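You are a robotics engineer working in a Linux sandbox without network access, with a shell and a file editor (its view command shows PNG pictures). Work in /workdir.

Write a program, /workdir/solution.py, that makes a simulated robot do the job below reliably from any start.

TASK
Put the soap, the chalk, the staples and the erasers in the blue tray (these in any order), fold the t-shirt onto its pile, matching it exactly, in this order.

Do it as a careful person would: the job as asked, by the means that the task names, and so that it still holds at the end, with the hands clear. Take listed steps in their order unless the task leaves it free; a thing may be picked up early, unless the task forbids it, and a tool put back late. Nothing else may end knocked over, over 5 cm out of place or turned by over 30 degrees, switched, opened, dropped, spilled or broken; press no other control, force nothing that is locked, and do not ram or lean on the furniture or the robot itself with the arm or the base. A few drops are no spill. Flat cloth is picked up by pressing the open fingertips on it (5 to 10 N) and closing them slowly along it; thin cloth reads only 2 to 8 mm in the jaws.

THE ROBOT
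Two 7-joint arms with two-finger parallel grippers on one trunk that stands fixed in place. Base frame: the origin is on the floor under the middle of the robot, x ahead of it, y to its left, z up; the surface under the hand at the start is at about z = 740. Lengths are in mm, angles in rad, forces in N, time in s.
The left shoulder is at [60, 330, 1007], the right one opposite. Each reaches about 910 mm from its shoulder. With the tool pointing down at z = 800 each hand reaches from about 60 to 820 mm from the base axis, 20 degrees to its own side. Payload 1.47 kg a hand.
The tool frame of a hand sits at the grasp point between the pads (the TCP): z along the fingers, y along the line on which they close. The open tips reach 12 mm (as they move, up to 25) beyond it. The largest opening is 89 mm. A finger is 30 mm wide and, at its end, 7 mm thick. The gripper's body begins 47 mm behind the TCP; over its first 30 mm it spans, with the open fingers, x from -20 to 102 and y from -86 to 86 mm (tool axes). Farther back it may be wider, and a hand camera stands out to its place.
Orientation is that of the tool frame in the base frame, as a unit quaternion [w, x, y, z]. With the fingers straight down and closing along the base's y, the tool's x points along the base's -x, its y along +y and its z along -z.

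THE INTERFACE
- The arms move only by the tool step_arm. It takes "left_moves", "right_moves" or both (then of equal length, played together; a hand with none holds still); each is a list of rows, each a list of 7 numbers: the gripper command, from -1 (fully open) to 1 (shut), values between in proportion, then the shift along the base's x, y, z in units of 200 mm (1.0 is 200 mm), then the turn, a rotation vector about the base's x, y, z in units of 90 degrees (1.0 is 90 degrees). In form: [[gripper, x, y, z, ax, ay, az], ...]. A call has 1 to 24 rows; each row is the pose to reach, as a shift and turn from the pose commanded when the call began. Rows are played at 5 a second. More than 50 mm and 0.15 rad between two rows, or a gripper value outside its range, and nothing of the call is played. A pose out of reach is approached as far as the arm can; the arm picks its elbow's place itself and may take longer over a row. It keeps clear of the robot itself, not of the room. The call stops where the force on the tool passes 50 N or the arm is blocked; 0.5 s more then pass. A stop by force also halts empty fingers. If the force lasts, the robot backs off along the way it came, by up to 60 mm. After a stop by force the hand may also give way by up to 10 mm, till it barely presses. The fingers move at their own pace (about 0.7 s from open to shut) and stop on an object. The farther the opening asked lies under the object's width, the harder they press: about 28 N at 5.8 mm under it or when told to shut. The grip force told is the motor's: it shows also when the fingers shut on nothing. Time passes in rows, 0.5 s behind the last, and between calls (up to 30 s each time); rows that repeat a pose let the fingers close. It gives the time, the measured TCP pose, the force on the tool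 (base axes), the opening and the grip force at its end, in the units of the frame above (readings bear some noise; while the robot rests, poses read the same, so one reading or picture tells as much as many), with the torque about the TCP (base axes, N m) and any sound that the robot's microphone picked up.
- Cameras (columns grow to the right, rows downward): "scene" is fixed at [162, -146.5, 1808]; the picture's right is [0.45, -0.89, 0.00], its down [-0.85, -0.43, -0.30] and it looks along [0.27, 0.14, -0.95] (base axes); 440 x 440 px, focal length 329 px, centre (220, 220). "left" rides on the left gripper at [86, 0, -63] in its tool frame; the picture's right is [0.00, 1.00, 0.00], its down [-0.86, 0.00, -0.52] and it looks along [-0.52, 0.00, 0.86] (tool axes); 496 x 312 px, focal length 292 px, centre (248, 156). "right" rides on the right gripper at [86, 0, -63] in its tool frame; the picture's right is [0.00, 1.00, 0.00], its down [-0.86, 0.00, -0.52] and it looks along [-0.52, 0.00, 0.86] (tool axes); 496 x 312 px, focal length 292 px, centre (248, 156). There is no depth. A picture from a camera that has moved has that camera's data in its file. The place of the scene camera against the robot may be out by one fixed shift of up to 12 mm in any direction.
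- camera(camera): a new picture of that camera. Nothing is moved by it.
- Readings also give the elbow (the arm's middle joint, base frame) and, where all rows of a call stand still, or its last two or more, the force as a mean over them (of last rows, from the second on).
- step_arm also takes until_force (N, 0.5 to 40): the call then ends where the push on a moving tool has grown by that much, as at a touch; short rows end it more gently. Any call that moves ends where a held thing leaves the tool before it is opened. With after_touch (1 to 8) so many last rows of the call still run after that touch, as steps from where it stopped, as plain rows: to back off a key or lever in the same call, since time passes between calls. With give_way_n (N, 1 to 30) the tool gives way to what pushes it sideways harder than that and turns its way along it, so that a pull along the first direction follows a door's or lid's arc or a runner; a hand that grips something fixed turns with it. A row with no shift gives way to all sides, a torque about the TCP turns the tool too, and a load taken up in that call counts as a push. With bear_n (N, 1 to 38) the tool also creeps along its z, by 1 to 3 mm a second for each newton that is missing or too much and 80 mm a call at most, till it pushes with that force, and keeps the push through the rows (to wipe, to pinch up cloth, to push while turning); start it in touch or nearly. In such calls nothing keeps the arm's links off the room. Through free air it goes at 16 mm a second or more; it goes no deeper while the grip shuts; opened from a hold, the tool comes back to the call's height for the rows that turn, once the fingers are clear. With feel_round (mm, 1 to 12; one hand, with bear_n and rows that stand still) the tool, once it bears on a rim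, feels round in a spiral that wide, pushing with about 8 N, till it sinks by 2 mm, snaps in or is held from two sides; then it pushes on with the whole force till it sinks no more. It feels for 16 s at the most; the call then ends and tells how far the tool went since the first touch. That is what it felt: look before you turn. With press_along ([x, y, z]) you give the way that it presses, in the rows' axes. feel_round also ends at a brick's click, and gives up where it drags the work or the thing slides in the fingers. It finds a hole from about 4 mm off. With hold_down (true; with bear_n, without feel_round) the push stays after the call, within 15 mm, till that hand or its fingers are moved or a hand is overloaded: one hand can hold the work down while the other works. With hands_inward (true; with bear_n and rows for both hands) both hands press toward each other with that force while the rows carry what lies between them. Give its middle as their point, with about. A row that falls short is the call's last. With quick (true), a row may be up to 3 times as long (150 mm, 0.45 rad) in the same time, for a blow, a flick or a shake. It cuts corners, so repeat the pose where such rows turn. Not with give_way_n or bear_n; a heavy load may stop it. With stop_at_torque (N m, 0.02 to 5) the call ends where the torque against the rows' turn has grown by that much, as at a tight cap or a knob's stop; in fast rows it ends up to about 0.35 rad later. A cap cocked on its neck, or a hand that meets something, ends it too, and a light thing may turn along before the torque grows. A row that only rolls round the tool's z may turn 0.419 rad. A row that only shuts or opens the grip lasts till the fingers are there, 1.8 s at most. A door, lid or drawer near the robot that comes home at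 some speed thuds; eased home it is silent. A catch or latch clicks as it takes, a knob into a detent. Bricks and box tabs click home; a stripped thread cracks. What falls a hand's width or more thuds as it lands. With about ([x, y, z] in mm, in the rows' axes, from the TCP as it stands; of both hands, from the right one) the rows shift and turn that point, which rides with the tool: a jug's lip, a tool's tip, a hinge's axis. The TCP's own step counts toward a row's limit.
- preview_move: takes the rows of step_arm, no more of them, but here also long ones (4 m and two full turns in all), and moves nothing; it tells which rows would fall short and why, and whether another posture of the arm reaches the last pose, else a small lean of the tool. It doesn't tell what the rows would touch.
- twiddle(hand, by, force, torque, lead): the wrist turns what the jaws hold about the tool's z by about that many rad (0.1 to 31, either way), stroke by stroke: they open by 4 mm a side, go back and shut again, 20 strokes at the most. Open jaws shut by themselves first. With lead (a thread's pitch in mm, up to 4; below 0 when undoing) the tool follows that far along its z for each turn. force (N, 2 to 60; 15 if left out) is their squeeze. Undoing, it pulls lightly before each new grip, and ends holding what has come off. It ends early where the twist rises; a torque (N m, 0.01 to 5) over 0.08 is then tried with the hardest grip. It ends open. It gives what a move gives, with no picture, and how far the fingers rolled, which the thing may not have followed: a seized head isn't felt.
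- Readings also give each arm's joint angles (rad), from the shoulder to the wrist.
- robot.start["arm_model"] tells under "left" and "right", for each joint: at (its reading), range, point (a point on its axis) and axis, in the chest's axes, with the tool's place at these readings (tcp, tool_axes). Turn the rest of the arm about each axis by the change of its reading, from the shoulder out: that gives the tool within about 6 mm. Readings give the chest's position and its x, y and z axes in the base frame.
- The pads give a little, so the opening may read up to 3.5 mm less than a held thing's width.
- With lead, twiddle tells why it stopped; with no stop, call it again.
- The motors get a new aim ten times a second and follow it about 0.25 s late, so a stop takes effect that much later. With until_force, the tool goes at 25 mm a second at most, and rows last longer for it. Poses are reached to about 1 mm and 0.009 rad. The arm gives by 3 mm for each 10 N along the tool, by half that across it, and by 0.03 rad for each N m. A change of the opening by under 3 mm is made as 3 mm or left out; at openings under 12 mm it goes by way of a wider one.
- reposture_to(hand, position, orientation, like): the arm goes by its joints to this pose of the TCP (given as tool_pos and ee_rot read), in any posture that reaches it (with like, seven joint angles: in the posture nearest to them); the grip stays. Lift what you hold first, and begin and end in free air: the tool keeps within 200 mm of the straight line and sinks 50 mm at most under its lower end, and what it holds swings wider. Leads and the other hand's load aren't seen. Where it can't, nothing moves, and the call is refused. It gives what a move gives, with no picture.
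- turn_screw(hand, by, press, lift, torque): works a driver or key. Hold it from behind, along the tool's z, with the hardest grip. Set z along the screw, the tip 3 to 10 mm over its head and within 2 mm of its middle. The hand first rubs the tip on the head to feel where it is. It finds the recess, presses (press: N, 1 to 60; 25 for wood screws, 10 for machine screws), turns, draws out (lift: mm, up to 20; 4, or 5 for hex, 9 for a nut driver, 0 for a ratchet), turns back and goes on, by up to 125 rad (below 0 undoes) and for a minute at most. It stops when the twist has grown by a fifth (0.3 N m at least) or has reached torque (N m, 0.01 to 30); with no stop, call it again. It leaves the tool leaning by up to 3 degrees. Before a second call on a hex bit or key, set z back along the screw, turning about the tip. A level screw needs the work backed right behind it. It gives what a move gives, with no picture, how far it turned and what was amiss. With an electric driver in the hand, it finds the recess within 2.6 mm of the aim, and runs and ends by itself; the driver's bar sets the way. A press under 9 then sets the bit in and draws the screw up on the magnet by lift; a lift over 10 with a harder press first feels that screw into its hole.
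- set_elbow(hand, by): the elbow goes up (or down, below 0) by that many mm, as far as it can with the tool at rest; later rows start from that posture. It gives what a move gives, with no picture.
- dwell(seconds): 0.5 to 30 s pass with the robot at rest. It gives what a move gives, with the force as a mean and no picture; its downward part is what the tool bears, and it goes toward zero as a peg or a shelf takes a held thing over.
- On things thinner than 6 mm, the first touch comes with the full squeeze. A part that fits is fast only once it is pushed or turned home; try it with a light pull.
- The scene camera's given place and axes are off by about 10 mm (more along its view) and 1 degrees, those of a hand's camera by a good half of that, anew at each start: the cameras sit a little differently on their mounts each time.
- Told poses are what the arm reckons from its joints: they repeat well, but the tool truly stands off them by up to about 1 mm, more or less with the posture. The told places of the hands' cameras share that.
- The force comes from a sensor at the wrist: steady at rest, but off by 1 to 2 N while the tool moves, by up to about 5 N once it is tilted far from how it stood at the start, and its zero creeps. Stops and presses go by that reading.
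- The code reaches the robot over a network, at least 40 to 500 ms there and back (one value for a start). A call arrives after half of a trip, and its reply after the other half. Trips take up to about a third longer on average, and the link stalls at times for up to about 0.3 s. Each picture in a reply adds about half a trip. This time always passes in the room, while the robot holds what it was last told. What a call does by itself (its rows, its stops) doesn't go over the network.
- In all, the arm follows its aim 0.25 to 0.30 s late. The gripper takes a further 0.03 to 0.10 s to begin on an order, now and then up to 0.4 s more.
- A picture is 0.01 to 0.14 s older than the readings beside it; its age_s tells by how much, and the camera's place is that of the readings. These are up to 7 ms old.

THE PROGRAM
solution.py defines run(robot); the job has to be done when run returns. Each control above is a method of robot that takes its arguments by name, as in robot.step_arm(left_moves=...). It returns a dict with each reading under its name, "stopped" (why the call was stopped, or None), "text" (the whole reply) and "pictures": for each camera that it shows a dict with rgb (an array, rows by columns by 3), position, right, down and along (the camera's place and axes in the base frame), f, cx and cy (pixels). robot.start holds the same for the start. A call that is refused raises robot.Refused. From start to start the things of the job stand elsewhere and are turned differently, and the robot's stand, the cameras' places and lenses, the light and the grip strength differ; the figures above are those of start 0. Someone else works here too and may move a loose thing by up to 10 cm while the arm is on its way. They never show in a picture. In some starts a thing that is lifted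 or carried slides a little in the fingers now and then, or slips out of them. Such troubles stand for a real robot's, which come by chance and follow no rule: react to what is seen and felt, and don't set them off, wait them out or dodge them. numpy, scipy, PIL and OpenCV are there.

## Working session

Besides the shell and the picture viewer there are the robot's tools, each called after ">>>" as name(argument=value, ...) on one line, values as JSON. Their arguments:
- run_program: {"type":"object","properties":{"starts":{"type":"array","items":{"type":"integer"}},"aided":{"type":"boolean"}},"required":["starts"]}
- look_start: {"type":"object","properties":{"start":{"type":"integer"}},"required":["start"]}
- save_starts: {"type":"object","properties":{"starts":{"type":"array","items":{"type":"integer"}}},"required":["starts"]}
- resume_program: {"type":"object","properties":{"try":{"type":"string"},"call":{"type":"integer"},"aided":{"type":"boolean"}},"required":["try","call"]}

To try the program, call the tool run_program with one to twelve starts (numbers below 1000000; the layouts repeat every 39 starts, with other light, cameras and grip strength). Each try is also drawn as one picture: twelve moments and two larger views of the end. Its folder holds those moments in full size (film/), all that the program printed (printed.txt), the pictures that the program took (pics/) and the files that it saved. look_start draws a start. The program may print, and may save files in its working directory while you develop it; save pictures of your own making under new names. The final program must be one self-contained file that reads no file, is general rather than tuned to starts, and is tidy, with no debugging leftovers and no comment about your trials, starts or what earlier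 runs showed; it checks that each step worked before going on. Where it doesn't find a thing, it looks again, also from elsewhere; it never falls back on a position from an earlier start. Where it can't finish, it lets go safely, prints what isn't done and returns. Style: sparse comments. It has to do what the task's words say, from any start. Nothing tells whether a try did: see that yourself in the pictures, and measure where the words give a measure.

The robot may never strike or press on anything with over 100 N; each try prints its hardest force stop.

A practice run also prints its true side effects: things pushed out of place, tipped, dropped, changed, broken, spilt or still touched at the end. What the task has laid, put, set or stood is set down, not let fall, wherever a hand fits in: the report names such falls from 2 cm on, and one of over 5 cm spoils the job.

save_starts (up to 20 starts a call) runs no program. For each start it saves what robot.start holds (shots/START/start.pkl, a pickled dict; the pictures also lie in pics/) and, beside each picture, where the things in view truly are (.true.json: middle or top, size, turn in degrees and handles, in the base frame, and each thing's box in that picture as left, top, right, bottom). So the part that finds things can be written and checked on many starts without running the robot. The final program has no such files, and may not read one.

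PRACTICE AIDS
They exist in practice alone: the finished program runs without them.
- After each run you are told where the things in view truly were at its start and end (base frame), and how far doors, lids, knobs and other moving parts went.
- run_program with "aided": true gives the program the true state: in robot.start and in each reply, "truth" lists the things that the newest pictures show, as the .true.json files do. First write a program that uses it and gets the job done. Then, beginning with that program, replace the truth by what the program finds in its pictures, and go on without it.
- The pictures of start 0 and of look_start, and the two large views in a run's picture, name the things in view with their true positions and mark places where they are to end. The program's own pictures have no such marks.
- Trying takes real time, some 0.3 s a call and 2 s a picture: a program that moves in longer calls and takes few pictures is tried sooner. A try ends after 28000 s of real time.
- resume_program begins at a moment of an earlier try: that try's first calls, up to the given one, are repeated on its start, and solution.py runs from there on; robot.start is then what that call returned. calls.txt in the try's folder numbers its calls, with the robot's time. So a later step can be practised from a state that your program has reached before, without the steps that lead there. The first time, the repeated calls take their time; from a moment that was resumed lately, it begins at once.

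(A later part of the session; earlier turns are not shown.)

```bash
cd /workdir; cat src/g_hold.py src/h_spread.py
```

```text
# ---------------------------------------------------------------- handling cloth

PINCH_WIDTH = 44


def work_centre(bench):
    """The middle of the free table between the tray and the pile."""
    right = bench.tray.corners()[:, 1].max()
    left = bench.home.centre[1] - BOARD[1] / 2 + 10
    return np.array([max(bench.edge, 260) + 250, (left + right) / 2])


def look_at_shirt(bench, centre=None):
    home = work_centre(bench)
    centre, shirt = home if centre is None else centre, None
    for z, shift in ((1320, (-60, -200)), (1380, (-60, 200)), (1380, (150, 0))):
        view = TopView(bench.look_down(centre, z), centre, 420)
        seen = find_shirt(view, bench.pile)
        if seen and not view.is_cut(seen.cloth):
            return seen
        shirt = seen or shirt
        centre = (seen.points.min(0) + seen.points.max(0)) / 2 - [40, 0] if seen else home + shift
    if not shirt:
        raise Failed("the t-shirt is not to be seen")
    return shirt


def is_free(bench, xy, yaw, width=PINCH_WIDTH):
    """Whether open fingers can come down on the table here."""
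    pads = cuboid(xy, yaw, (30, width + 16, 0), TABLE)
    pads = np.vstack([pads[:4], (pads[:4] + np.roll(pads[:4], 1, 0)) / 2])
    return bench.tray.beyond(pads).min() > 6 and bench.pile.beyond(pads).min() > 12 and pads[:, 0].min() > bench.edge - 8


def pinch(bench, grasps, width=PINCH_WIDTH, least=0.9, z=TABLE + 6, force=7):
    """Presses the open fingertips on the cloth and shuts them; a hand that gets too little tries again.

    A grasp is (xy, yaw, tilt).
    """
    arms, routes, goals = bench.arms, {}, {}
    for hand, (xy, yaw, tilt) in grasps.items():
        turn, now = orient(yaw, tilt), arms.tip(hand)
        goals[hand] = goal = at(xy, z + 15 * abs(np.sin(tilt)))
        halfway = upright(hand, at((now[:2] + xy) / 2 + [0, 50 * SIDE[hand]], max(900, (now[2] + 820) / 2)), yaw / 2)
        routes[hand] = [halfway, (goal - turn.apply([0, 0, 70]), turn, width)]
    if not arms.go(routes):
        return False
    arms.ease(grasps)
    routes = {h: [(goals[h],)] for h in grasps}
    for attempt in range(3):
        if not arms.go(routes):
            break
        closing = [(None, None, gap) for gap in (*np.arange(width, 13, -8), 0)]
        arms.go({h: closing for h in routes}, bear_n=force + 2 * attempt)
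        empty = [h for h in routes if arms.opening(h) < least]
        if not empty or attempt == 2 and holds(arms, empty):
            return True
        if width < 76 and all(is_free(bench, *grasps[h][:2], width + 12) for h in empty):
            width += 12
        arms.grip(empty, 24)
        routes = {h: [(goals[h] + [0, 0, 30],), (None, None, width), (goals[h],)] for h in empty}
    let_go(arms, grasps)
    return False


def holds(arms, hands):
    return all(arms.opening(hand) >= 0.9 for hand in hands)


def let_go(arms, hands, gap=28, away=(0, 0)):
    """Opens low over the table and draws the fingers off the cloth."""
    high = [h for h in hands if arms.tip(h)[2] > PILE_TOP + 60]
    if any(holds(arms, [h]) for h in high):
        arms.go({h: [reaching(h, at(arms.tip(h), PILE_TOP + 40), arms.turn[h])] for h in high})
    arms.grip(hands, gap)
    back = {h: arms.tip(h) + at(away, 0) - arms.turn[h].apply([0, 0, 35]) for h in hands}
    arms.go({h: [reaching(h, back[h] + [0, 0, rise], arms.turn[h]) for rise in (0, 50)] for h in hands})


def carry_one(arms, keys, **options):
    """Moves the left hand through keys (x, y, z, yaw)."""
    route = [upright("left", key[:3], key[3]) for key in subdivide(keys, [130, 130, 130, 0.8])]
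    return arms.go({"left": route}, **options) and holds(arms, ["left"])


def span_line(left, right):
    return np.pi / 2 + wrap(angle(left - right) - np.pi / 2)


class Span:
    """Cloth held between both hands.

    Its pose is (x, y, z, line, length, pitch): the line runs from the right hand to the left one,
    and the pitch swings the fingertips about it, toward its left.
    """

    def __init__(self, bench, grasps, lean=0.0, swapped=False):
        self.arms, self.swapped, self.lean = bench.arms, swapped, {"left": 0.0, "right": lean}
        left, right = grasps["left"][0], grasps["right"][0]
        line = span_line(left, right)
        self.twist = {h: grasps[h][1] - line for h in HANDS}
        self.pose = np.array([*(left + right) / 2, TABLE + 6, line, norm(left - right), 0.0])

    @classmethod
    def take(cls, bench, spots, last_lines, freedom=1.0, depths=(0, 16)):
        """Pinches two spots, the first with the left hand or, swapped, with the right; or returns None.

        A spot is (xy, the outward way along which the fingers close); the depths move it inward where
        the fingers lack room. For either choice of hands the line at the end is given.
        """
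        plans = []
        for swapped, last_line in enumerate(last_lines):
            pair = spots[::-1] if swapped else spots
            (a, _), (b, _) = pair
            line, length = span_line(a, b), norm(a - b)
            crossing = max(bearing("left", a) - line, line - np.pi - bearing("right", b)) + 130 / max(length, 130)
            if crossing > 0.3:
                continue
            options = []
            for hand, (xy, way) in zip(HANDS, pair):
                choices = (cls.ways(bench, hand, xy - depth * way, way, line, last_line, freedom) for depth in depths)
                options.append(next(filter(None, choices), []))
            for (cost_l, inward_l, left), (cost_r, inward_r, right) in product(*options):
                crowding = (inward_l + inward_r) * 105 + 90 - length
                if crowding < 20:
                    cost = cost_l + cost_r + 0.3 * abs(line - 1.7) + max(crowding + 60, 0) / 100 + 4 * max(crossing + 0.2, 0)
                    plans.append((cost, swapped, {"left": left, "right": right}))
        if not plans:
            return None
        _, swapped, grasps = min(plans, key=lambda plan: plan[0])
        return cls(bench, grasps, swapped=bool(swapped)) if pinch(bench, grasps) else None

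    @staticmethod
    def ways(bench, hand, xy, closing, line, last_line, freedom):
        """The ways to pinch a spot, as (cost, how far the camera points at the other hand, grasp)."""
        ways = []
        for quarter in (-1, 1):
            wish = bearing(hand, xy) + wrap(angle(closing) + quarter * np.pi / 2 - bearing(hand, xy))
            for change in (0, -0.4 * freedom, 0.4 * freedom):
                grasp = level_grasp(hand, at(xy, TABLE + 5), wish + change, freedom - abs(change))
                if not grasp or not is_free(bench, xy, grasp[0]):
                    continue
                yaw, tilt = grasp
                rolls = np.array([yaw - bearing(hand, xy), yaw + last_line - line - bearing(hand, work_centre(bench))])
                roll = abs(rolls - 0.15 * SIDE[hand]).max()
                if roll < 2.55:
                    cost = abs(yaw - wish) + 1.2 * abs(tilt) + 0.15 * roll ** 2
                    ways.append((cost, max(-SIDE[hand] * np.cos(yaw - line), 0), (xy, yaw, tilt)))
        return ways

    def hand_pose(self, hand, row):
        _, _, z, line, length, pitch = row
        tip = at(row[:2] + SIDE[hand] * unit(line) * length / 2, z)
        duck = np.clip(0.65 - line, 0, 0.65)  # keeps the right wrist from under the left forearm
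        if hand == "left":
            pitch, duck = pitch * (1 - duck / 0.65), 0.0
        turn = Rot.from_rotvec(pitch * at(unit(line), 0)) * orient(self.twist[hand] + line, self.lean[hand])
        return reaching(hand, tip, turn, max(duck - abs(pitch), 0))

    def carry(self, keys, **options):
        rows = subdivide([self.pose, *keys], [120, 120, 120, 0.4, 200, 0.4])
        self.pose = rows[-1]
        done = self.arms.go({h: [self.hand_pose(h, row) for row in rows] for h in HANDS}, **options)
        return (done or "until_force" in options) and holds(self.arms, HANDS)

    def tighten(self, most):
        """Moves the hands apart until the cloth pulls."""
        held = self.carry([[*self.pose[:4], most, self.pose[5]]], until_force=3)
        self.pose[4] = norm(self.arms.tip("left") - self.arms.tip("right"))
        return held

    def hang(self, xy, z, line, length):
        here = self.pose
        slack = min(length, here[4]) - 5
        keys = [[*(here[:2] + xy) / 2, (TABLE + z) / 2 + 45, (here[3] + line) / 2, slack, 0], [*xy, z, line, slack, 0]]
        return self.carry(keys, pause=1) and self.tighten(length)

    def hang_and_lay(self, start, end, lines, drop, length, pitch=0.0):
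        """Lifts the cloth clear, then trails it from start to end, so that it comes to lie smooth."""
        way, top = hat(end - start), TABLE + drop + 35
        done = self.hang(start, top, lines[0], length)
        taut, pitch = self.pose[4], -pitch * np.sign(way @ perp(unit(lines[1])))
        laid = [[*start + 30 * way, top - 55, lines[0], taut, 0],
                [*end - 100 * way, TABLE + 55, lines[1], taut, pitch],
                [*end, TABLE + 14 + 8 * abs(pitch), lines[1], taut, pitch]]
        done = done and self.carry(laid, step=40)
        let_go(self.arms, HANDS, away=(10 - 15 * abs(pitch)) * way)
        return done


# ---------------------------------------------------------------- spreading the shirt

DIAGONAL = 455  # a hem corner is at least this far from the opposite sleeve
SHIRT_LENGTH = 400
HILLS_ABOVE_HEM = 232
NEAREST_HOLD = 270


def rim_spot(shirt, i, inset=15):
    i %= len(shirt.rim)
    return shirt.rim[i] - inset * shirt.normal[i], shirt.normal[i]


def tip_spot(shirt, i, inset=15):
    tip = shirt.rim[i]
    way = hat(tip - shirt.rim[np.linalg.norm(shirt.rim - tip, axis=1) < 60].mean(0))
    return tip - inset * way, way


def farthest_lay(bench, near, heading, length, limit):
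    """The farthest point on a ray at which both hands still reach, holding a span across it."""
    across = nearest_half_turn(heading + np.pi / 2, np.pi / 2)
    point = np.array(near, float)
    while point[0] < bench.edge + 540 and all(radius(h, point + SIDE[h] * unit(across) * length / 2) < limit for h in HANDS):
        point += 5 * unit(heading)
    return point


def trail(bench, grasp, start, end, z=TABLE + 6):
    """Hangs the shirt from the left hand and trails it across the table."""
    arms = bench.arms
    if not pinch(bench, {"left": grasp}, z=z):
        return False
    xy, yaw, _ = grasp
    way, lifted = hat(end - start), [*(xy + start) / 2, 1050, yaw] if z < PILE_TOP else [*xy, 1250, yaw]
    hung = carry_one(arms, [[*arms.tip("left"), yaw], lifted, [*start, 1290, 0]], pause=2)
    laid = hung and carry_one(arms, [[*start, 1290, 0], [*start + 40 * way, 1220, 0],
                                     [*end - 90 * way, TABLE + 70, 0], [*end, TABLE + 20, 0]])
    let_go(arms, ["left"], gap=40)
    return laid


def grasp_near(bench, shirt, tip):
    """The left hand's grasp on the rim that is nearest to a rim index."""
    for i in np.argsort(np.linalg.norm(shirt.rim - shirt.rim[tip], axis=1))[::10]:
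        xy, way = tip_spot(shirt, i)
        grasp = level_grasp("left", at(xy, TABLE + 5), nearest_half_turn(angle(way) + np.pi / 2, bearing("left", xy)), 1.5)
        if grasp and is_free(bench, xy, grasp[0]):
            return xy, *grasp
    raise Failed("the t-shirt is out of reach")


def lay_by_diagonal(bench, shirt, attempt):
    """What hangs lowest from one corner is the opposite corner; laid by both, the shirt shows its collar or its hem."""
    centre = work_centre(bench)
    start, end = centre + [-200, -130], centre + [250, 170]
    ends = np.array([shirt.rim @ unit(a) for a in np.arange(12) * np.pi / 6]).argmax(1)
    ends = ends[np.argsort(-np.linalg.norm(shirt.rim[ends] - shirt.centre, axis=1))]
    pick = ends[0 if attempt < 2 else 3 * attempt % 8]
    for step in range(6):
        laid = trail(bench, grasp_near(bench, shirt, pick), start, end)
        shirt = look_at_shirt(bench)
        held = int(np.argmax(shirt.rim @ hat(end - shirt.centre))) if laid else shirt.farthest(shirt.centre)
        pick = low = shirt.farthest(shirt.rim[held])
        line = shirt.rim[low] - shirt.rim[held]
        if norm(line) > DIAGONAL - 5 * step:
            break
        if step % 2:  # the neck and the hem each hang lowest from the other, so go on from the side
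            pick = np.argmax(abs((shirt.rim - shirt.rim[held]) @ perp(line)))
    spots = tip_spot(shirt, held), tip_spot(shirt, low)
    span = Span.take(bench, spots, (2.0, 2.0), freedom=1.5)
    if span:
        end = centre + [55, 0]
        span.hang_and_lay(np.array([max(end[0] - 310, NEAREST_HOLD), end[1] - 70]), end, (1.65, 2.05), 260, norm(line) - 10)


def lay_by_edge(bench, spots, face_up, length):
    """Lays the shirt face up by two spots, the left and the right one as seen toward their edge.

    Returns the way in which that edge then faces, or None.
    """
    span = Span.take(bench, spots, (1.4, 1.4))
    if not span:
        return None
    away = span.swapped != face_up
    centre = work_centre(bench)
    slant = -0.15 if away else -0.25
    line = slant + np.pi / 2
    near_x = NEAREST_HOLD + (0 if away else max(bench.edge - 200, 40))
    near = np.array([near_x, centre[1] + (near_x - centre[0] - (40 if away else -30)) * np.tan(slant)])
    far = farthest_lay(bench, near, slant, length, 835 if away else 860)
    start, end = (near, far) if away else (far, near)
    return hat(end - start) if span.hang_and_lay(start, end, (line, line), SHIRT_LENGTH, length) else None


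class Body:
    """The lower part of a shirt that lies face up, measured from its print and its hem."""

    def __init__(self, shirt, up):
        feet = shirt.feet(up)
        base, self.print_width = np.mean(feet, axis=0), norm(feet[0] - feet[1])
        up = hat(up - perp(hat(feet[0] - feet[1])))
        hem = [shirt.end_of(base + s * 80 * perp(up), -up) for s in (1, -1)]
        self.skew = wrap(angle(hem[0] - hem[1]) - angle(feet[0] - feet[1]))
        self.up = -perp(hat(hat(hem[0] - hem[1]) + hat(feet[0] - feet[1])))
        self.drop = (base - np.mean(hem, axis=0)) @ self.up
        self.middle = base - (HILLS_ABOVE_HEM - HALF_LINE + (self.drop - HILLS_ABOVE_HEM) / 3) * self.up
        self.sides = [norm(shirt.end_of(self.middle, s * perp(self.up)) - self.middle) for s in (1, -1)]

    def is_flat(self):
        return (68 < self.print_width < 135 and abs(self.skew) < 0.2 and abs(self.drop - HILLS_ABOVE_HEM) < 25
                and 115 < min(self.sides) and max(self.sides) < 185 and sum(self.sides) > 272)


def spread(bench):
    """Returns the body of the shirt once it lies open and face up."""
    up, in_a_row, restarts = None, [], 0
    while bench.arms.state["time"] < PATIENCE:
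        shirt = look_at_shirt(bench)
        face_up, collar, hem = len(shirt.hills) > 250, shirt.collar(), shirt.hem()
        if face_up and up is not None:
            body = Body(shirt, up)
            if body.is_flat():
                return body
        if collar is not None and len(in_a_row) < 5 and in_a_row[-2:] != ["shoulders"] * 2:
            spots = [rim_spot(shirt, collar + s * 58, 17) for s in (1, -1)]
            up = lay_by_edge(bench, spots, shirt.shows_front(collar) if up is None else face_up, 226)
            in_a_row.append("shoulders")
        elif hem and len(in_a_row) < 5 and in_a_row[-1:] != ["hem"]:
            down = lay_by_edge(bench, [tip_spot(shirt, i % len(shirt.rim), 18) for i in hem], face_up, 290)
            up = None if down is None else -down
            in_a_row.append("hem")
        else:
            lay_by_diagonal(bench, shirt, restarts)
            up, in_a_row, restarts = None, [], restarts + 1
    raise Failed("the t-shirt would not lie flat")
```

```bash
cd /workdir; cat src/i_board.py src/j_fold.py src/k_run.py; cat dev/build.sh dev/run4.py dev/instr.py; ls dev runs | head -100
```

```text
# ---------------------------------------------------------------- the pile's board

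FAR, LEFT, NEAR, RIGHT = range(4)
FRICTION_RADIUS = 96.0
SWING = 0.8


def shove(bench, side, centre, yaw):
    """Pushes the board, with the open left fingers against one of its edges, on an arc to a new pose."""
    arms, board = bench.arms, bench.board
    swing = yaw - board.yaw
    travel = turned(centre - board.centre, -board.yaw - swing / 2) / np.sinc(swing / 2 / np.pi)
    out = unit(side * np.pi / 2)
    if out @ travel > -8:
        return True
    depth, breadth = BOARD[side % 2] / 2, BOARD[1 - side % 2] / 2
    # the fingers straddle the line of the force that gives this arc
    aside = (FRICTION_RADIUS ** 2 * swing - depth * perp(out) @ travel) / -(out @ travel)
    touch = (depth + (-3 if side == NEAR else 15)) * out + np.clip(aside, 58 - breadth, breadth - 58) * perp(out)
    camera, lean, gap = (0.0, 0.4, 40) if side == NEAR else (wrap(side * np.pi / 2), -0.08, 24)

    def pose(f, back=0.0, height=0.0):
        heading = board.yaw + f * swing
        middle = board.centre + turned(travel, board.yaw + f * swing / 2) * f * np.sinc(f * swing / 2 / np.pi)
        turn = orient(heading + camera, lean)
        tip = at(middle + turned(touch + back * out, heading), TABLE + 2.5 + 15 * abs(np.sin(lean)) + height)
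        return tip + turn.apply([0, 0, 12]), turn

    while lean < 0.4 and not in_reach("left", *pose(0, gap, 22)):
        lean += 0.04
    bench.settle({"left": reaching("left", *pose(0, 60, 170)), "right": PARK["right"]})
    arms.go({"left": [pose(0, gap, 22)]})
    arms.go({"left": [pose(0, gap)]}, until_force=6)
    pushed = arms.tip("left")[2] < pose(0)[0][2] + 2
    pushed = pushed and arms.go({"left": [pose(f) for f in np.linspace(0, 1, 7)]}, step=14)
    clear = arms.tip("left") + at(20 * turned(out, yaw), 6)
    arms.go({"left": [reaching("left", clear + [0, 0, rise], arms.turn["left"]) for rise in (0, 130)]})
    if pushed:
        bench.board_is_at(centre, yaw)
    return pushed


def slide_board(bench, *pushes):
    for push in pushes:
        for _ in range(3):
            if shove(bench, *push):
                break
            bench.look_at_board()
    bench.look_at_board()


def side_toward(board, centre):
    """The edge on which to push the board toward a place."""
    ahead, left = board.local(centre)
    return (NEAR if ahead > 0 else FAR) if abs(ahead) > abs(left) else (RIGHT if left > 0 else LEFT)


def fetch_board(bench, shirt):
    """Slides the pile to where both hands reach it, clear of the shirt."""
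    home, yaw = bench.home, bench.home.yaw / 2 + SWING
    x = max(bench.edge + 150, 420)
    for shift in range(200, 100, -10):
        centre = np.array([x, home.centre[1] - shift])
        if Block(centre, yaw, BOARD, TABLE).beyond(shirt.rim).min() > 14:
            break
    bench.look_at_board()
    forward = np.array([min(home.centre[0] - 75, x - 10), home.centre[1] - 8])
    slide_board(bench, (FAR, forward, home.yaw), (LEFT, centre, yaw))
    for _ in range(3):
        if norm(bench.board.centre - centre) < 45:
            return
        slide_board(bench, (side_toward(bench.board, centre), centre, yaw))
    raise Failed("the pile could not be brought within reach")


def return_board(bench):
    home, board = bench.home, bench.board
    for attempt in range(6):
        slack = 1 if attempt < 3 else 2
        if norm(board.centre - home.centre) < 20 * slack and abs(board.yaw - home.yaw) < 0.15 * slack:
            return
        if home.local(board.centre)[1] < -60:
            forward = np.array([min(home.centre[0] - 60, board.centre[0] - 20), home.centre[1] - 6])
            slide_board(bench, (RIGHT, forward, home.yaw), (NEAR, home.centre, home.yaw))
        else:
            slide_board(bench, (side_toward(board, home.centre), home.centre, home.yaw))
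    raise Failed("the pile's board would not go back to its place")


# ---------------------------------------------------------------- folding

HALF_LINE = 198  # above the hem
SIDE_LINE = 97  # beside the shirt's middle
BITE = 56
STROKE = 274  # height plus leftward place of the hands while the far side is laid on the pile


def fold_in_half(bench, body):
    """Hangs the shirt from its half line and lays it beside the tray, collar to the left, hem underneath."""
    left, right = ((body.middle + s * (side - 19) * perp(body.up), body.up) for s, side in zip((1, -1), body.sides))
    span = Span.take(bench, (left, right), (np.pi, 0.0), freedom=0.3, depths=(0,))
    if not span:
        return None
    line = 0.0 if span.swapped else np.pi
    end = np.array([np.clip(bench.edge + 250, 490, 555), bench.tray.corners()[:, 1].max() + 42])
    done = span.hang_and_lay(end + [0, 205], end, (line, line), 205, span.pose[4] + 20, pitch=0.5)
    return look_at_half(bench, end + [0, 100]) if done else None


def straight_edge(shirt, outward):
    """A point on the long edge that faces outward, and the way along it, to the left."""
    rim = shirt.rim[(shirt.normal @ outward > 0.9) & (shirt.rim @ outward > (shirt.rim @ outward).max() - 45)]
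    across, along = rim @ outward, rim @ perp(outward)
    fit = least_squares(lambda q: q[0] + q[1] * (along - along.mean()) - across, [np.median(across), 0.0],
                        loss="soft_l1", f_scale=2.0).x
    return fit[0] * outward + along.mean() * perp(outward), hat(perp(outward) + fit[1] * outward)


class Half:
    """The shirt folded in half: the middle of its fold, the way to the collar and its measures."""

    def __init__(self, shirt, collar):
        edge, way = straight_edge(shirt, np.array([0, -1.0]))
        self.shirt, sun, self.up = shirt, shirt.mark[0], perp(way)
        self.fold = edge + way * ((sun - edge) @ way)
        along, aside = shirt.frame(self.fold, self.up)
        self.length = np.percentile(along[abs(aside) < 70], 99.7)
        self.sun = (sun - edge) @ self.up
        self.neck = (shirt.point(collar) - sun) @ perp(self.up)
        band = aside[(along > 8) & (along < 24)]
        self.sides = band.max(initial=0), -band.min(initial=0)

    def flaw(self):
        """The worst deviation, as a share of what is allowed."""
        return max(abs(self.length - 225) / 16, abs(self.sun - 100) / 16, abs(self.neck) / 20, (162 - min(self.sides)) / 13)


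def look_at_half(bench, centre):
    shirt = look_at_shirt(bench, centre)
    collar = shirt.collar()
    return Half(shirt, collar) if shirt.mark and collar is not None else None


def halve(bench):
    for attempt in count():
        half = fold_in_half(bench, spread(bench))
        if half and half.flaw() < min(1 + 0.2 * attempt, 1.8):
            return half


def fold_onto_pile(bench, half):
    """Hangs the halved shirt from one side's fold line and lays it to and fro, so that both sides end underneath."""
    arms, pile, shirt, up = bench.arms, bench.pile, half.shirt, half.up
    on_line = half.fold + up * half.length / 2 - SIDE_LINE * perp(up)
    grasps = {"left": (shirt.end_of(on_line + half.neck * perp(up), up) - 30 * up, angle(up), 0.0),
              "right": (shirt.end_of(on_line - 2 * perp(up), -up) + 27 * up, angle(up), 0.5)}
    if not pinch(bench, grasps, BITE, least=4.5, z=TABLE + 12, force=10):
        return False
    span = Span(bench, grasps, lean=0.5)
    middle = pile.centre + pile.axis * ((span.pose[:2] - on_line) @ up)
    left, end = perp(pile.axis), BITE / 2 - 103

    def key(aside, height, pitch=0.0):
        return [*middle + aside * left, PILE_TOP + height, pile.yaw, span.pose[4], pitch]

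    done = (span.carry([[*span.pose[:2] + 60 * perp(up), TABLE + 200, *span.pose[3:]],
                        [*span.pose[:2] + 100 * perp(up), PILE_TOP + 335, *span.pose[3:]]], step=35)
            and span.carry([key(STROKE - 335, 335)], step=30, pause=2)
            and span.tighten(span.pose[4] + 15)
            and span.carry([key(105, STROKE - 105)], step=22, pause=1)
            and span.carry([key(45, STROKE - 140, 0.24), key(end + 40, 60, 0.48), key(end, 24, 0.6)], step=18))
    let_go(arms, HANDS, gap=30, away=-15 * left)
    return done


def stack_flaw(bench):
    """How the top shirt deviates from the pile in outline, print and smoothness, as a share of what is allowed."""
    pile = bench.pile
    view = TopView(bench.look_down(pile.centre, 1200), pile.centre, 200, z=PILE_TOP + 18, step=1.0)
    teal = view.colour("teal")
    blobs = view.blobs(teal | view.colour("orange"), 25000, gap=6)
    top = blobs and Outline(view, ndi.binary_fill_holes(blobs[0]))
    if not top or not top.mark:
        return np.inf
    overhang = abs(pile.local(top.rim)).max(0) - np.array(FOLDED[:2]) / 2
    sun = pile.local(top.mark[0]) - (-5, 0)
    feet = top.feet(pile.axis)
    twist = wrap(angle(feet[0] - feet[1]) - angle(perp(pile.axis)))
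    weight = ndi.binary_erosion(teal, disc(4)).astype(float)
    near, far = (ndi.gaussian_filter(view.light * weight, s) / (ndi.gaussian_filter(weight, s) + 1e-3) for s in (2.5, 10))
    along, aside = pile.local(view.xy).transpose(2, 0, 1)
    plain = ndi.binary_erosion(teal, disc(6)) & (abs(along) < 92) & (abs(aside) < 72) & (np.hypot(along - 118, aside) > 85)
    crease = np.percentile((far - near)[plain], 99) if plain.any() else np.inf
    return max(*overhang / (15, 13), *abs(sun) / 19, abs(twist) / 0.15, crease / 0.11)


def clear_away(bench):
    """Takes the shirt from the pile, or from wherever it fell, and lays it along the tray."""
    pile, y = bench.pile, bench.tray.corners()[:, 1].max() + 115
    for attempt in range(3):
        shirt = find_shirt(TopView(bench.look_down(pile.centre - [0, 100], 1350), pile.centre, 450), pile)
        if shirt:
            grasp, z = grasp_near(bench, shirt, shirt.farthest(pile.centre)), TABLE + 14
        else:
            grasp, z = (pile.centre + (85 - 30 * attempt) * pile.axis - 65 * perp(pile.axis), pile.yaw, 0.0), PILE_TOP + 22
        if trail(bench, grasp, np.array([bench.edge + 70, y]), np.array([750.0, y]), z):
            return
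    raise Failed("the t-shirt could not be taken up again")


def stack_shirt(bench):
    """Folds the shirt onto its pile, and does it over while it doesn't match."""
    bench.find_home()
    for attempt in count():
        allowed = min(1 + 0.15 * attempt, 1.3)
        half = halve(bench)
        fetch_board(bench, half.shirt)
        half = look_at_half(bench, half.fold + half.up * half.length / 2)
        laid = half and half.flaw() < 2 and fold_onto_pile(bench, half)
        if laid and stack_flaw(bench) < allowed:
            return_board(bench)
            if stack_flaw(bench) < allowed + 0.2:
                return
        if laid and bench.arms.state["time"] > PATIENCE - 600:
            raise Failed("the t-shirt lies on its pile but does not match it")
        clear_away(bench)
        return_board(bench)


# ---------------------------------------------------------------- the job

def give_up(bench):
    """Lets go, and puts the pile back if it was moved."""
    shut = [hand for hand in HANDS if bench.arms.gap[hand] < 20]
    if shut:
        let_go(bench.arms, shut, gap=60)
    if bench.home:
        try:
            return_board(bench)
        except Failed as reason:
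            print(f"Not done: putting the pile back ({reason}).")


def run(robot):
    bench = Bench(robot)
    to_do = ["putting the boxes in the tray", "folding the t-shirt onto its pile"]
    try:
        bench.survey()
        stow_boxes(bench)
        to_do.pop(0)
        stack_shirt(bench)
    except Failed as reason:
        print(f"Not done: {' and '.join(to_do)} ({reason}).")
        give_up(bench)
    bench.arms.rise(HANDS, 900)
    bench.settle(PARK)
cd /workdir; cat src/[a-k]_*.py dev/instr.py $1 > solution.py; python3 -m py_compile solution.py
_init=Bench.__init__
def init(self,robot):
    _init(self,robot); instrument(self); DEV.update(cap=CAP,bench=self)
Bench.__init__=init
CAP=760
_run=run
def pat(bench):
    A,p=bench.arms,bench.pile; DEV["tag"]="pat"
    for a,b in ((-90,55),(-90,-45)):
        xy=p.centre+a*p.axis+b*perp(p.axis); g=level_grasp("left",at(xy,800),p.yaw,0.3)
        if not g: continue
        turn=orient(*g)
        A.go({"left":[(at(xy,900),turn,50),(at(xy,840),)]}); A.go({"left":[(at(xy,780),)]},until_force=8); log("pat",A.tip("left")); A.go({"left":[(at(xy,850),)]},step=15); A.rise(["left"],900)
    finish(bench,"pat")
def run(robot):
    try:
        _run(robot); b=DEV["bench"]
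        if b.arms.state["time"]<CAP:
            DEV["cap"]=1e4; finish(b,"end")
            if b.arms.state["time"]<470: pat(b)
    except Exception:
        import traceback; log(traceback.format_exc())
import time,pickle,sys
T0=time.time(); DEV={}
def log(*a):
    with open("log.txt","a") as f: print("[%.0f|%.0f]"%(time.time()-T0,DEV["a"].state["time"] if DEV else 0),*a,file=f)
def instrument(bench):
    A=bench.arms; DEV.update(a=A,n=0,tag="survey"); G=globals(); robot=A.robot
    np.set_printoptions(precision=2,suppress=True,linewidth=200,legacy="1.25")
    def picture(hand):
        if A.state["time"]>DEV.get("cap",620): raise Failed("dev cap")
        r=robot.camera(camera=hand); p=r["pictures"][hand]; DEV["n"]+=1
        pickle.dump({"pic":remount(p,bench.mount[hand]),"raw":p,"truth":r.get("truth"),"time":A.state["time"],"pile":bench.pile and (bench.pile.centre,bench.pile.yaw)},open("s%03d_%s_%s.pkl"%(DEV["n"],hand,DEV["tag"]),"wb"))
        for x in r.get("truth") or []:
            if x["name"]=="teal t-shirt" and DEV["tag"] in("half","stack","end","check","pat"): log("  truth",x["corners"],x["top_z"],x["neck"],x.get("lies_open"))
            if ("pile board" in x["name"] or "folded" in x["name"]) and DEV["tag"] in("home","shove","check","end"): log("  truth",x["name"],x.get("centre"),x.get("yaw"))
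        return p
    A.picture=picture
    def status(): return " ".join("%s:%s F%s o%s"%(h[0],np.round(A.tip(h)).astype(int).tolist(),A.state[h+"_contact_force"],A.opening(h)) for h in HANDS if A.gap[h]<5)
    play=A.play
    def played(rows,options):
        ok=play(rows,options)
        if not ok and not ("until_force" in options and "reach" not in A.state["text"] and (len(rows)==2 or DEV["tag"] in BOXES)): log("  STOP",str(A.state["stopped"])[:90],[l[:160] for l in A.state["text"].split("\n") if "reach" in l],[(h[0],np.round(A.tip(h)).tolist(),A.state[h+"_joint angles"]) for h in rows])
        if "bear_n" in options or ("until_force" in options and len(rows)==2): log("  ",list(options)[0][:4],status())
        return ok
    A.play=played
    rp=A.reposture
    def rep(h,*a):
        j=A.state[h+"_joint angles"]; ok=rp(h,*a)
        if DEV["tag"]!="survey": log("   repost",h,ok,j,A.state[h+"_joint angles"])
        return ok
    A.reposture=rep
    def wrapf(name,tag):
        f=G[name]
        def g(*a,**k):
            t=tag(*a,**k) if callable(tag) else tag
            if name!="lay_by_diagonal": DEV["tag"]=t
            r=f(*a,**k); DEV["tag"]=t; log(t,"->",r if not hasattr(r,"centre") else r.centre); return r
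        G[name]=g
    for name,tag in dict(stow_box=lambda b,n,*a:n,trail="long",lay_by_diagonal="diag",lay_by_edge=lambda b,s,f,l:"shoulders" if l<250 else "hem",fold_in_half="half",fold_onto_pile="stack",shove="shove",stack_flaw="check",clear_away="clear",stow_boxes="boxes").items():
        if name in G: wrapf(name,tag)
    def wrapc(name):
        C=G[name]; init=C.__init__
        def g(self,*a,**k):
            init(self,*a,**k); log("  ",name,{n:np.round(v,2) for n,v in vars(self).items() if np.size(v)<5 and np.asarray(v).dtype!=object})
        C.__init__=g
    fh=Bench.find_home
    def fh2(self):
        log("mount",bench.mount["left"].round(3),"edge",bench.edge,"pile",bench.pile.centre,bench.pile.yaw,"tray",bench.tray.centre,bench.tray.yaw)
        DEV["tag"]="home"; fh(self); log("home",bench.home.centre,bench.home.yaw,"pile",bench.pile.centre,bench.pile.yaw)
    Bench.find_home=fh2
    for name in("Body","Half"):
        if name in G: wrapc(name)
    collar=Outline.collar
    def c2(self):
        r=collar(self); log("   collar",r,"hem",self.hem(),"area",round(self.area),"hills",len(self.hills)); return r
    Outline.collar=c2
def aim(bench,hand,target,eye):
    d=hat(np.array(target,float)-eye); yaw=angle(d); el=np.arccos(-d[2])
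    turn=orient(yaw,el+CAMERA_TILT)
    bench.arms.go({hand:[(np.array(eye,float)-turn.apply(CAMERA),turn,89)]})
def finish(bench,tag="stack"):
    DEV["tag"]=tag
    bench.look_down(bench.pile.centre,1200)
    aim(bench,"left",at(bench.pile.centre,790),at(bench.pile.centre+[-130,-260],960)); bench.picture("left")
dev:
b2.py
base.py
build.sh
bx.sh
col.py
common.py
e1.py
e2.py
e3.py
e4.py
e5.py
e6.py
ed.py
instr.py
kin.py
m.py
mock.py
pv.py
run1.py
run2.py
run3.py
run4.py
sheet.py
src_old
state.py
t1.py
t10.py
t11.py
t12.py
t13.py
t14.py
t15.py
t16.py
t17.py
t18.py
t19.py
t2.py
t3.py
t4.py
t5.py
t6.py
t7.py
t8.py
t9.py
vis.py

runs:
002_start1
004_start0
005_start0
005_start1
005_start2
005_start3
006_start17
006_start2
006_start4
006_start7
007_start15
008_start0
008_start1
008_start14
008_start18
008_start19
008_start23
008_start29
008_start3
008_start36
008_start6
008_start7
008_start9
009_start0
009_start1
009_start14
009_start18
009_start19
009_start23
009_start29
009_start3
009_start36
009_start6
009_start7
009_start9
010_start0
010_start1
010_start11
010_start14
010_start17
010_start18
010_start19
010_start23
010_start3
010_start37
010_start7
010_start9
011_start23
012_start23
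013_start23
014_start23
015_start23
```

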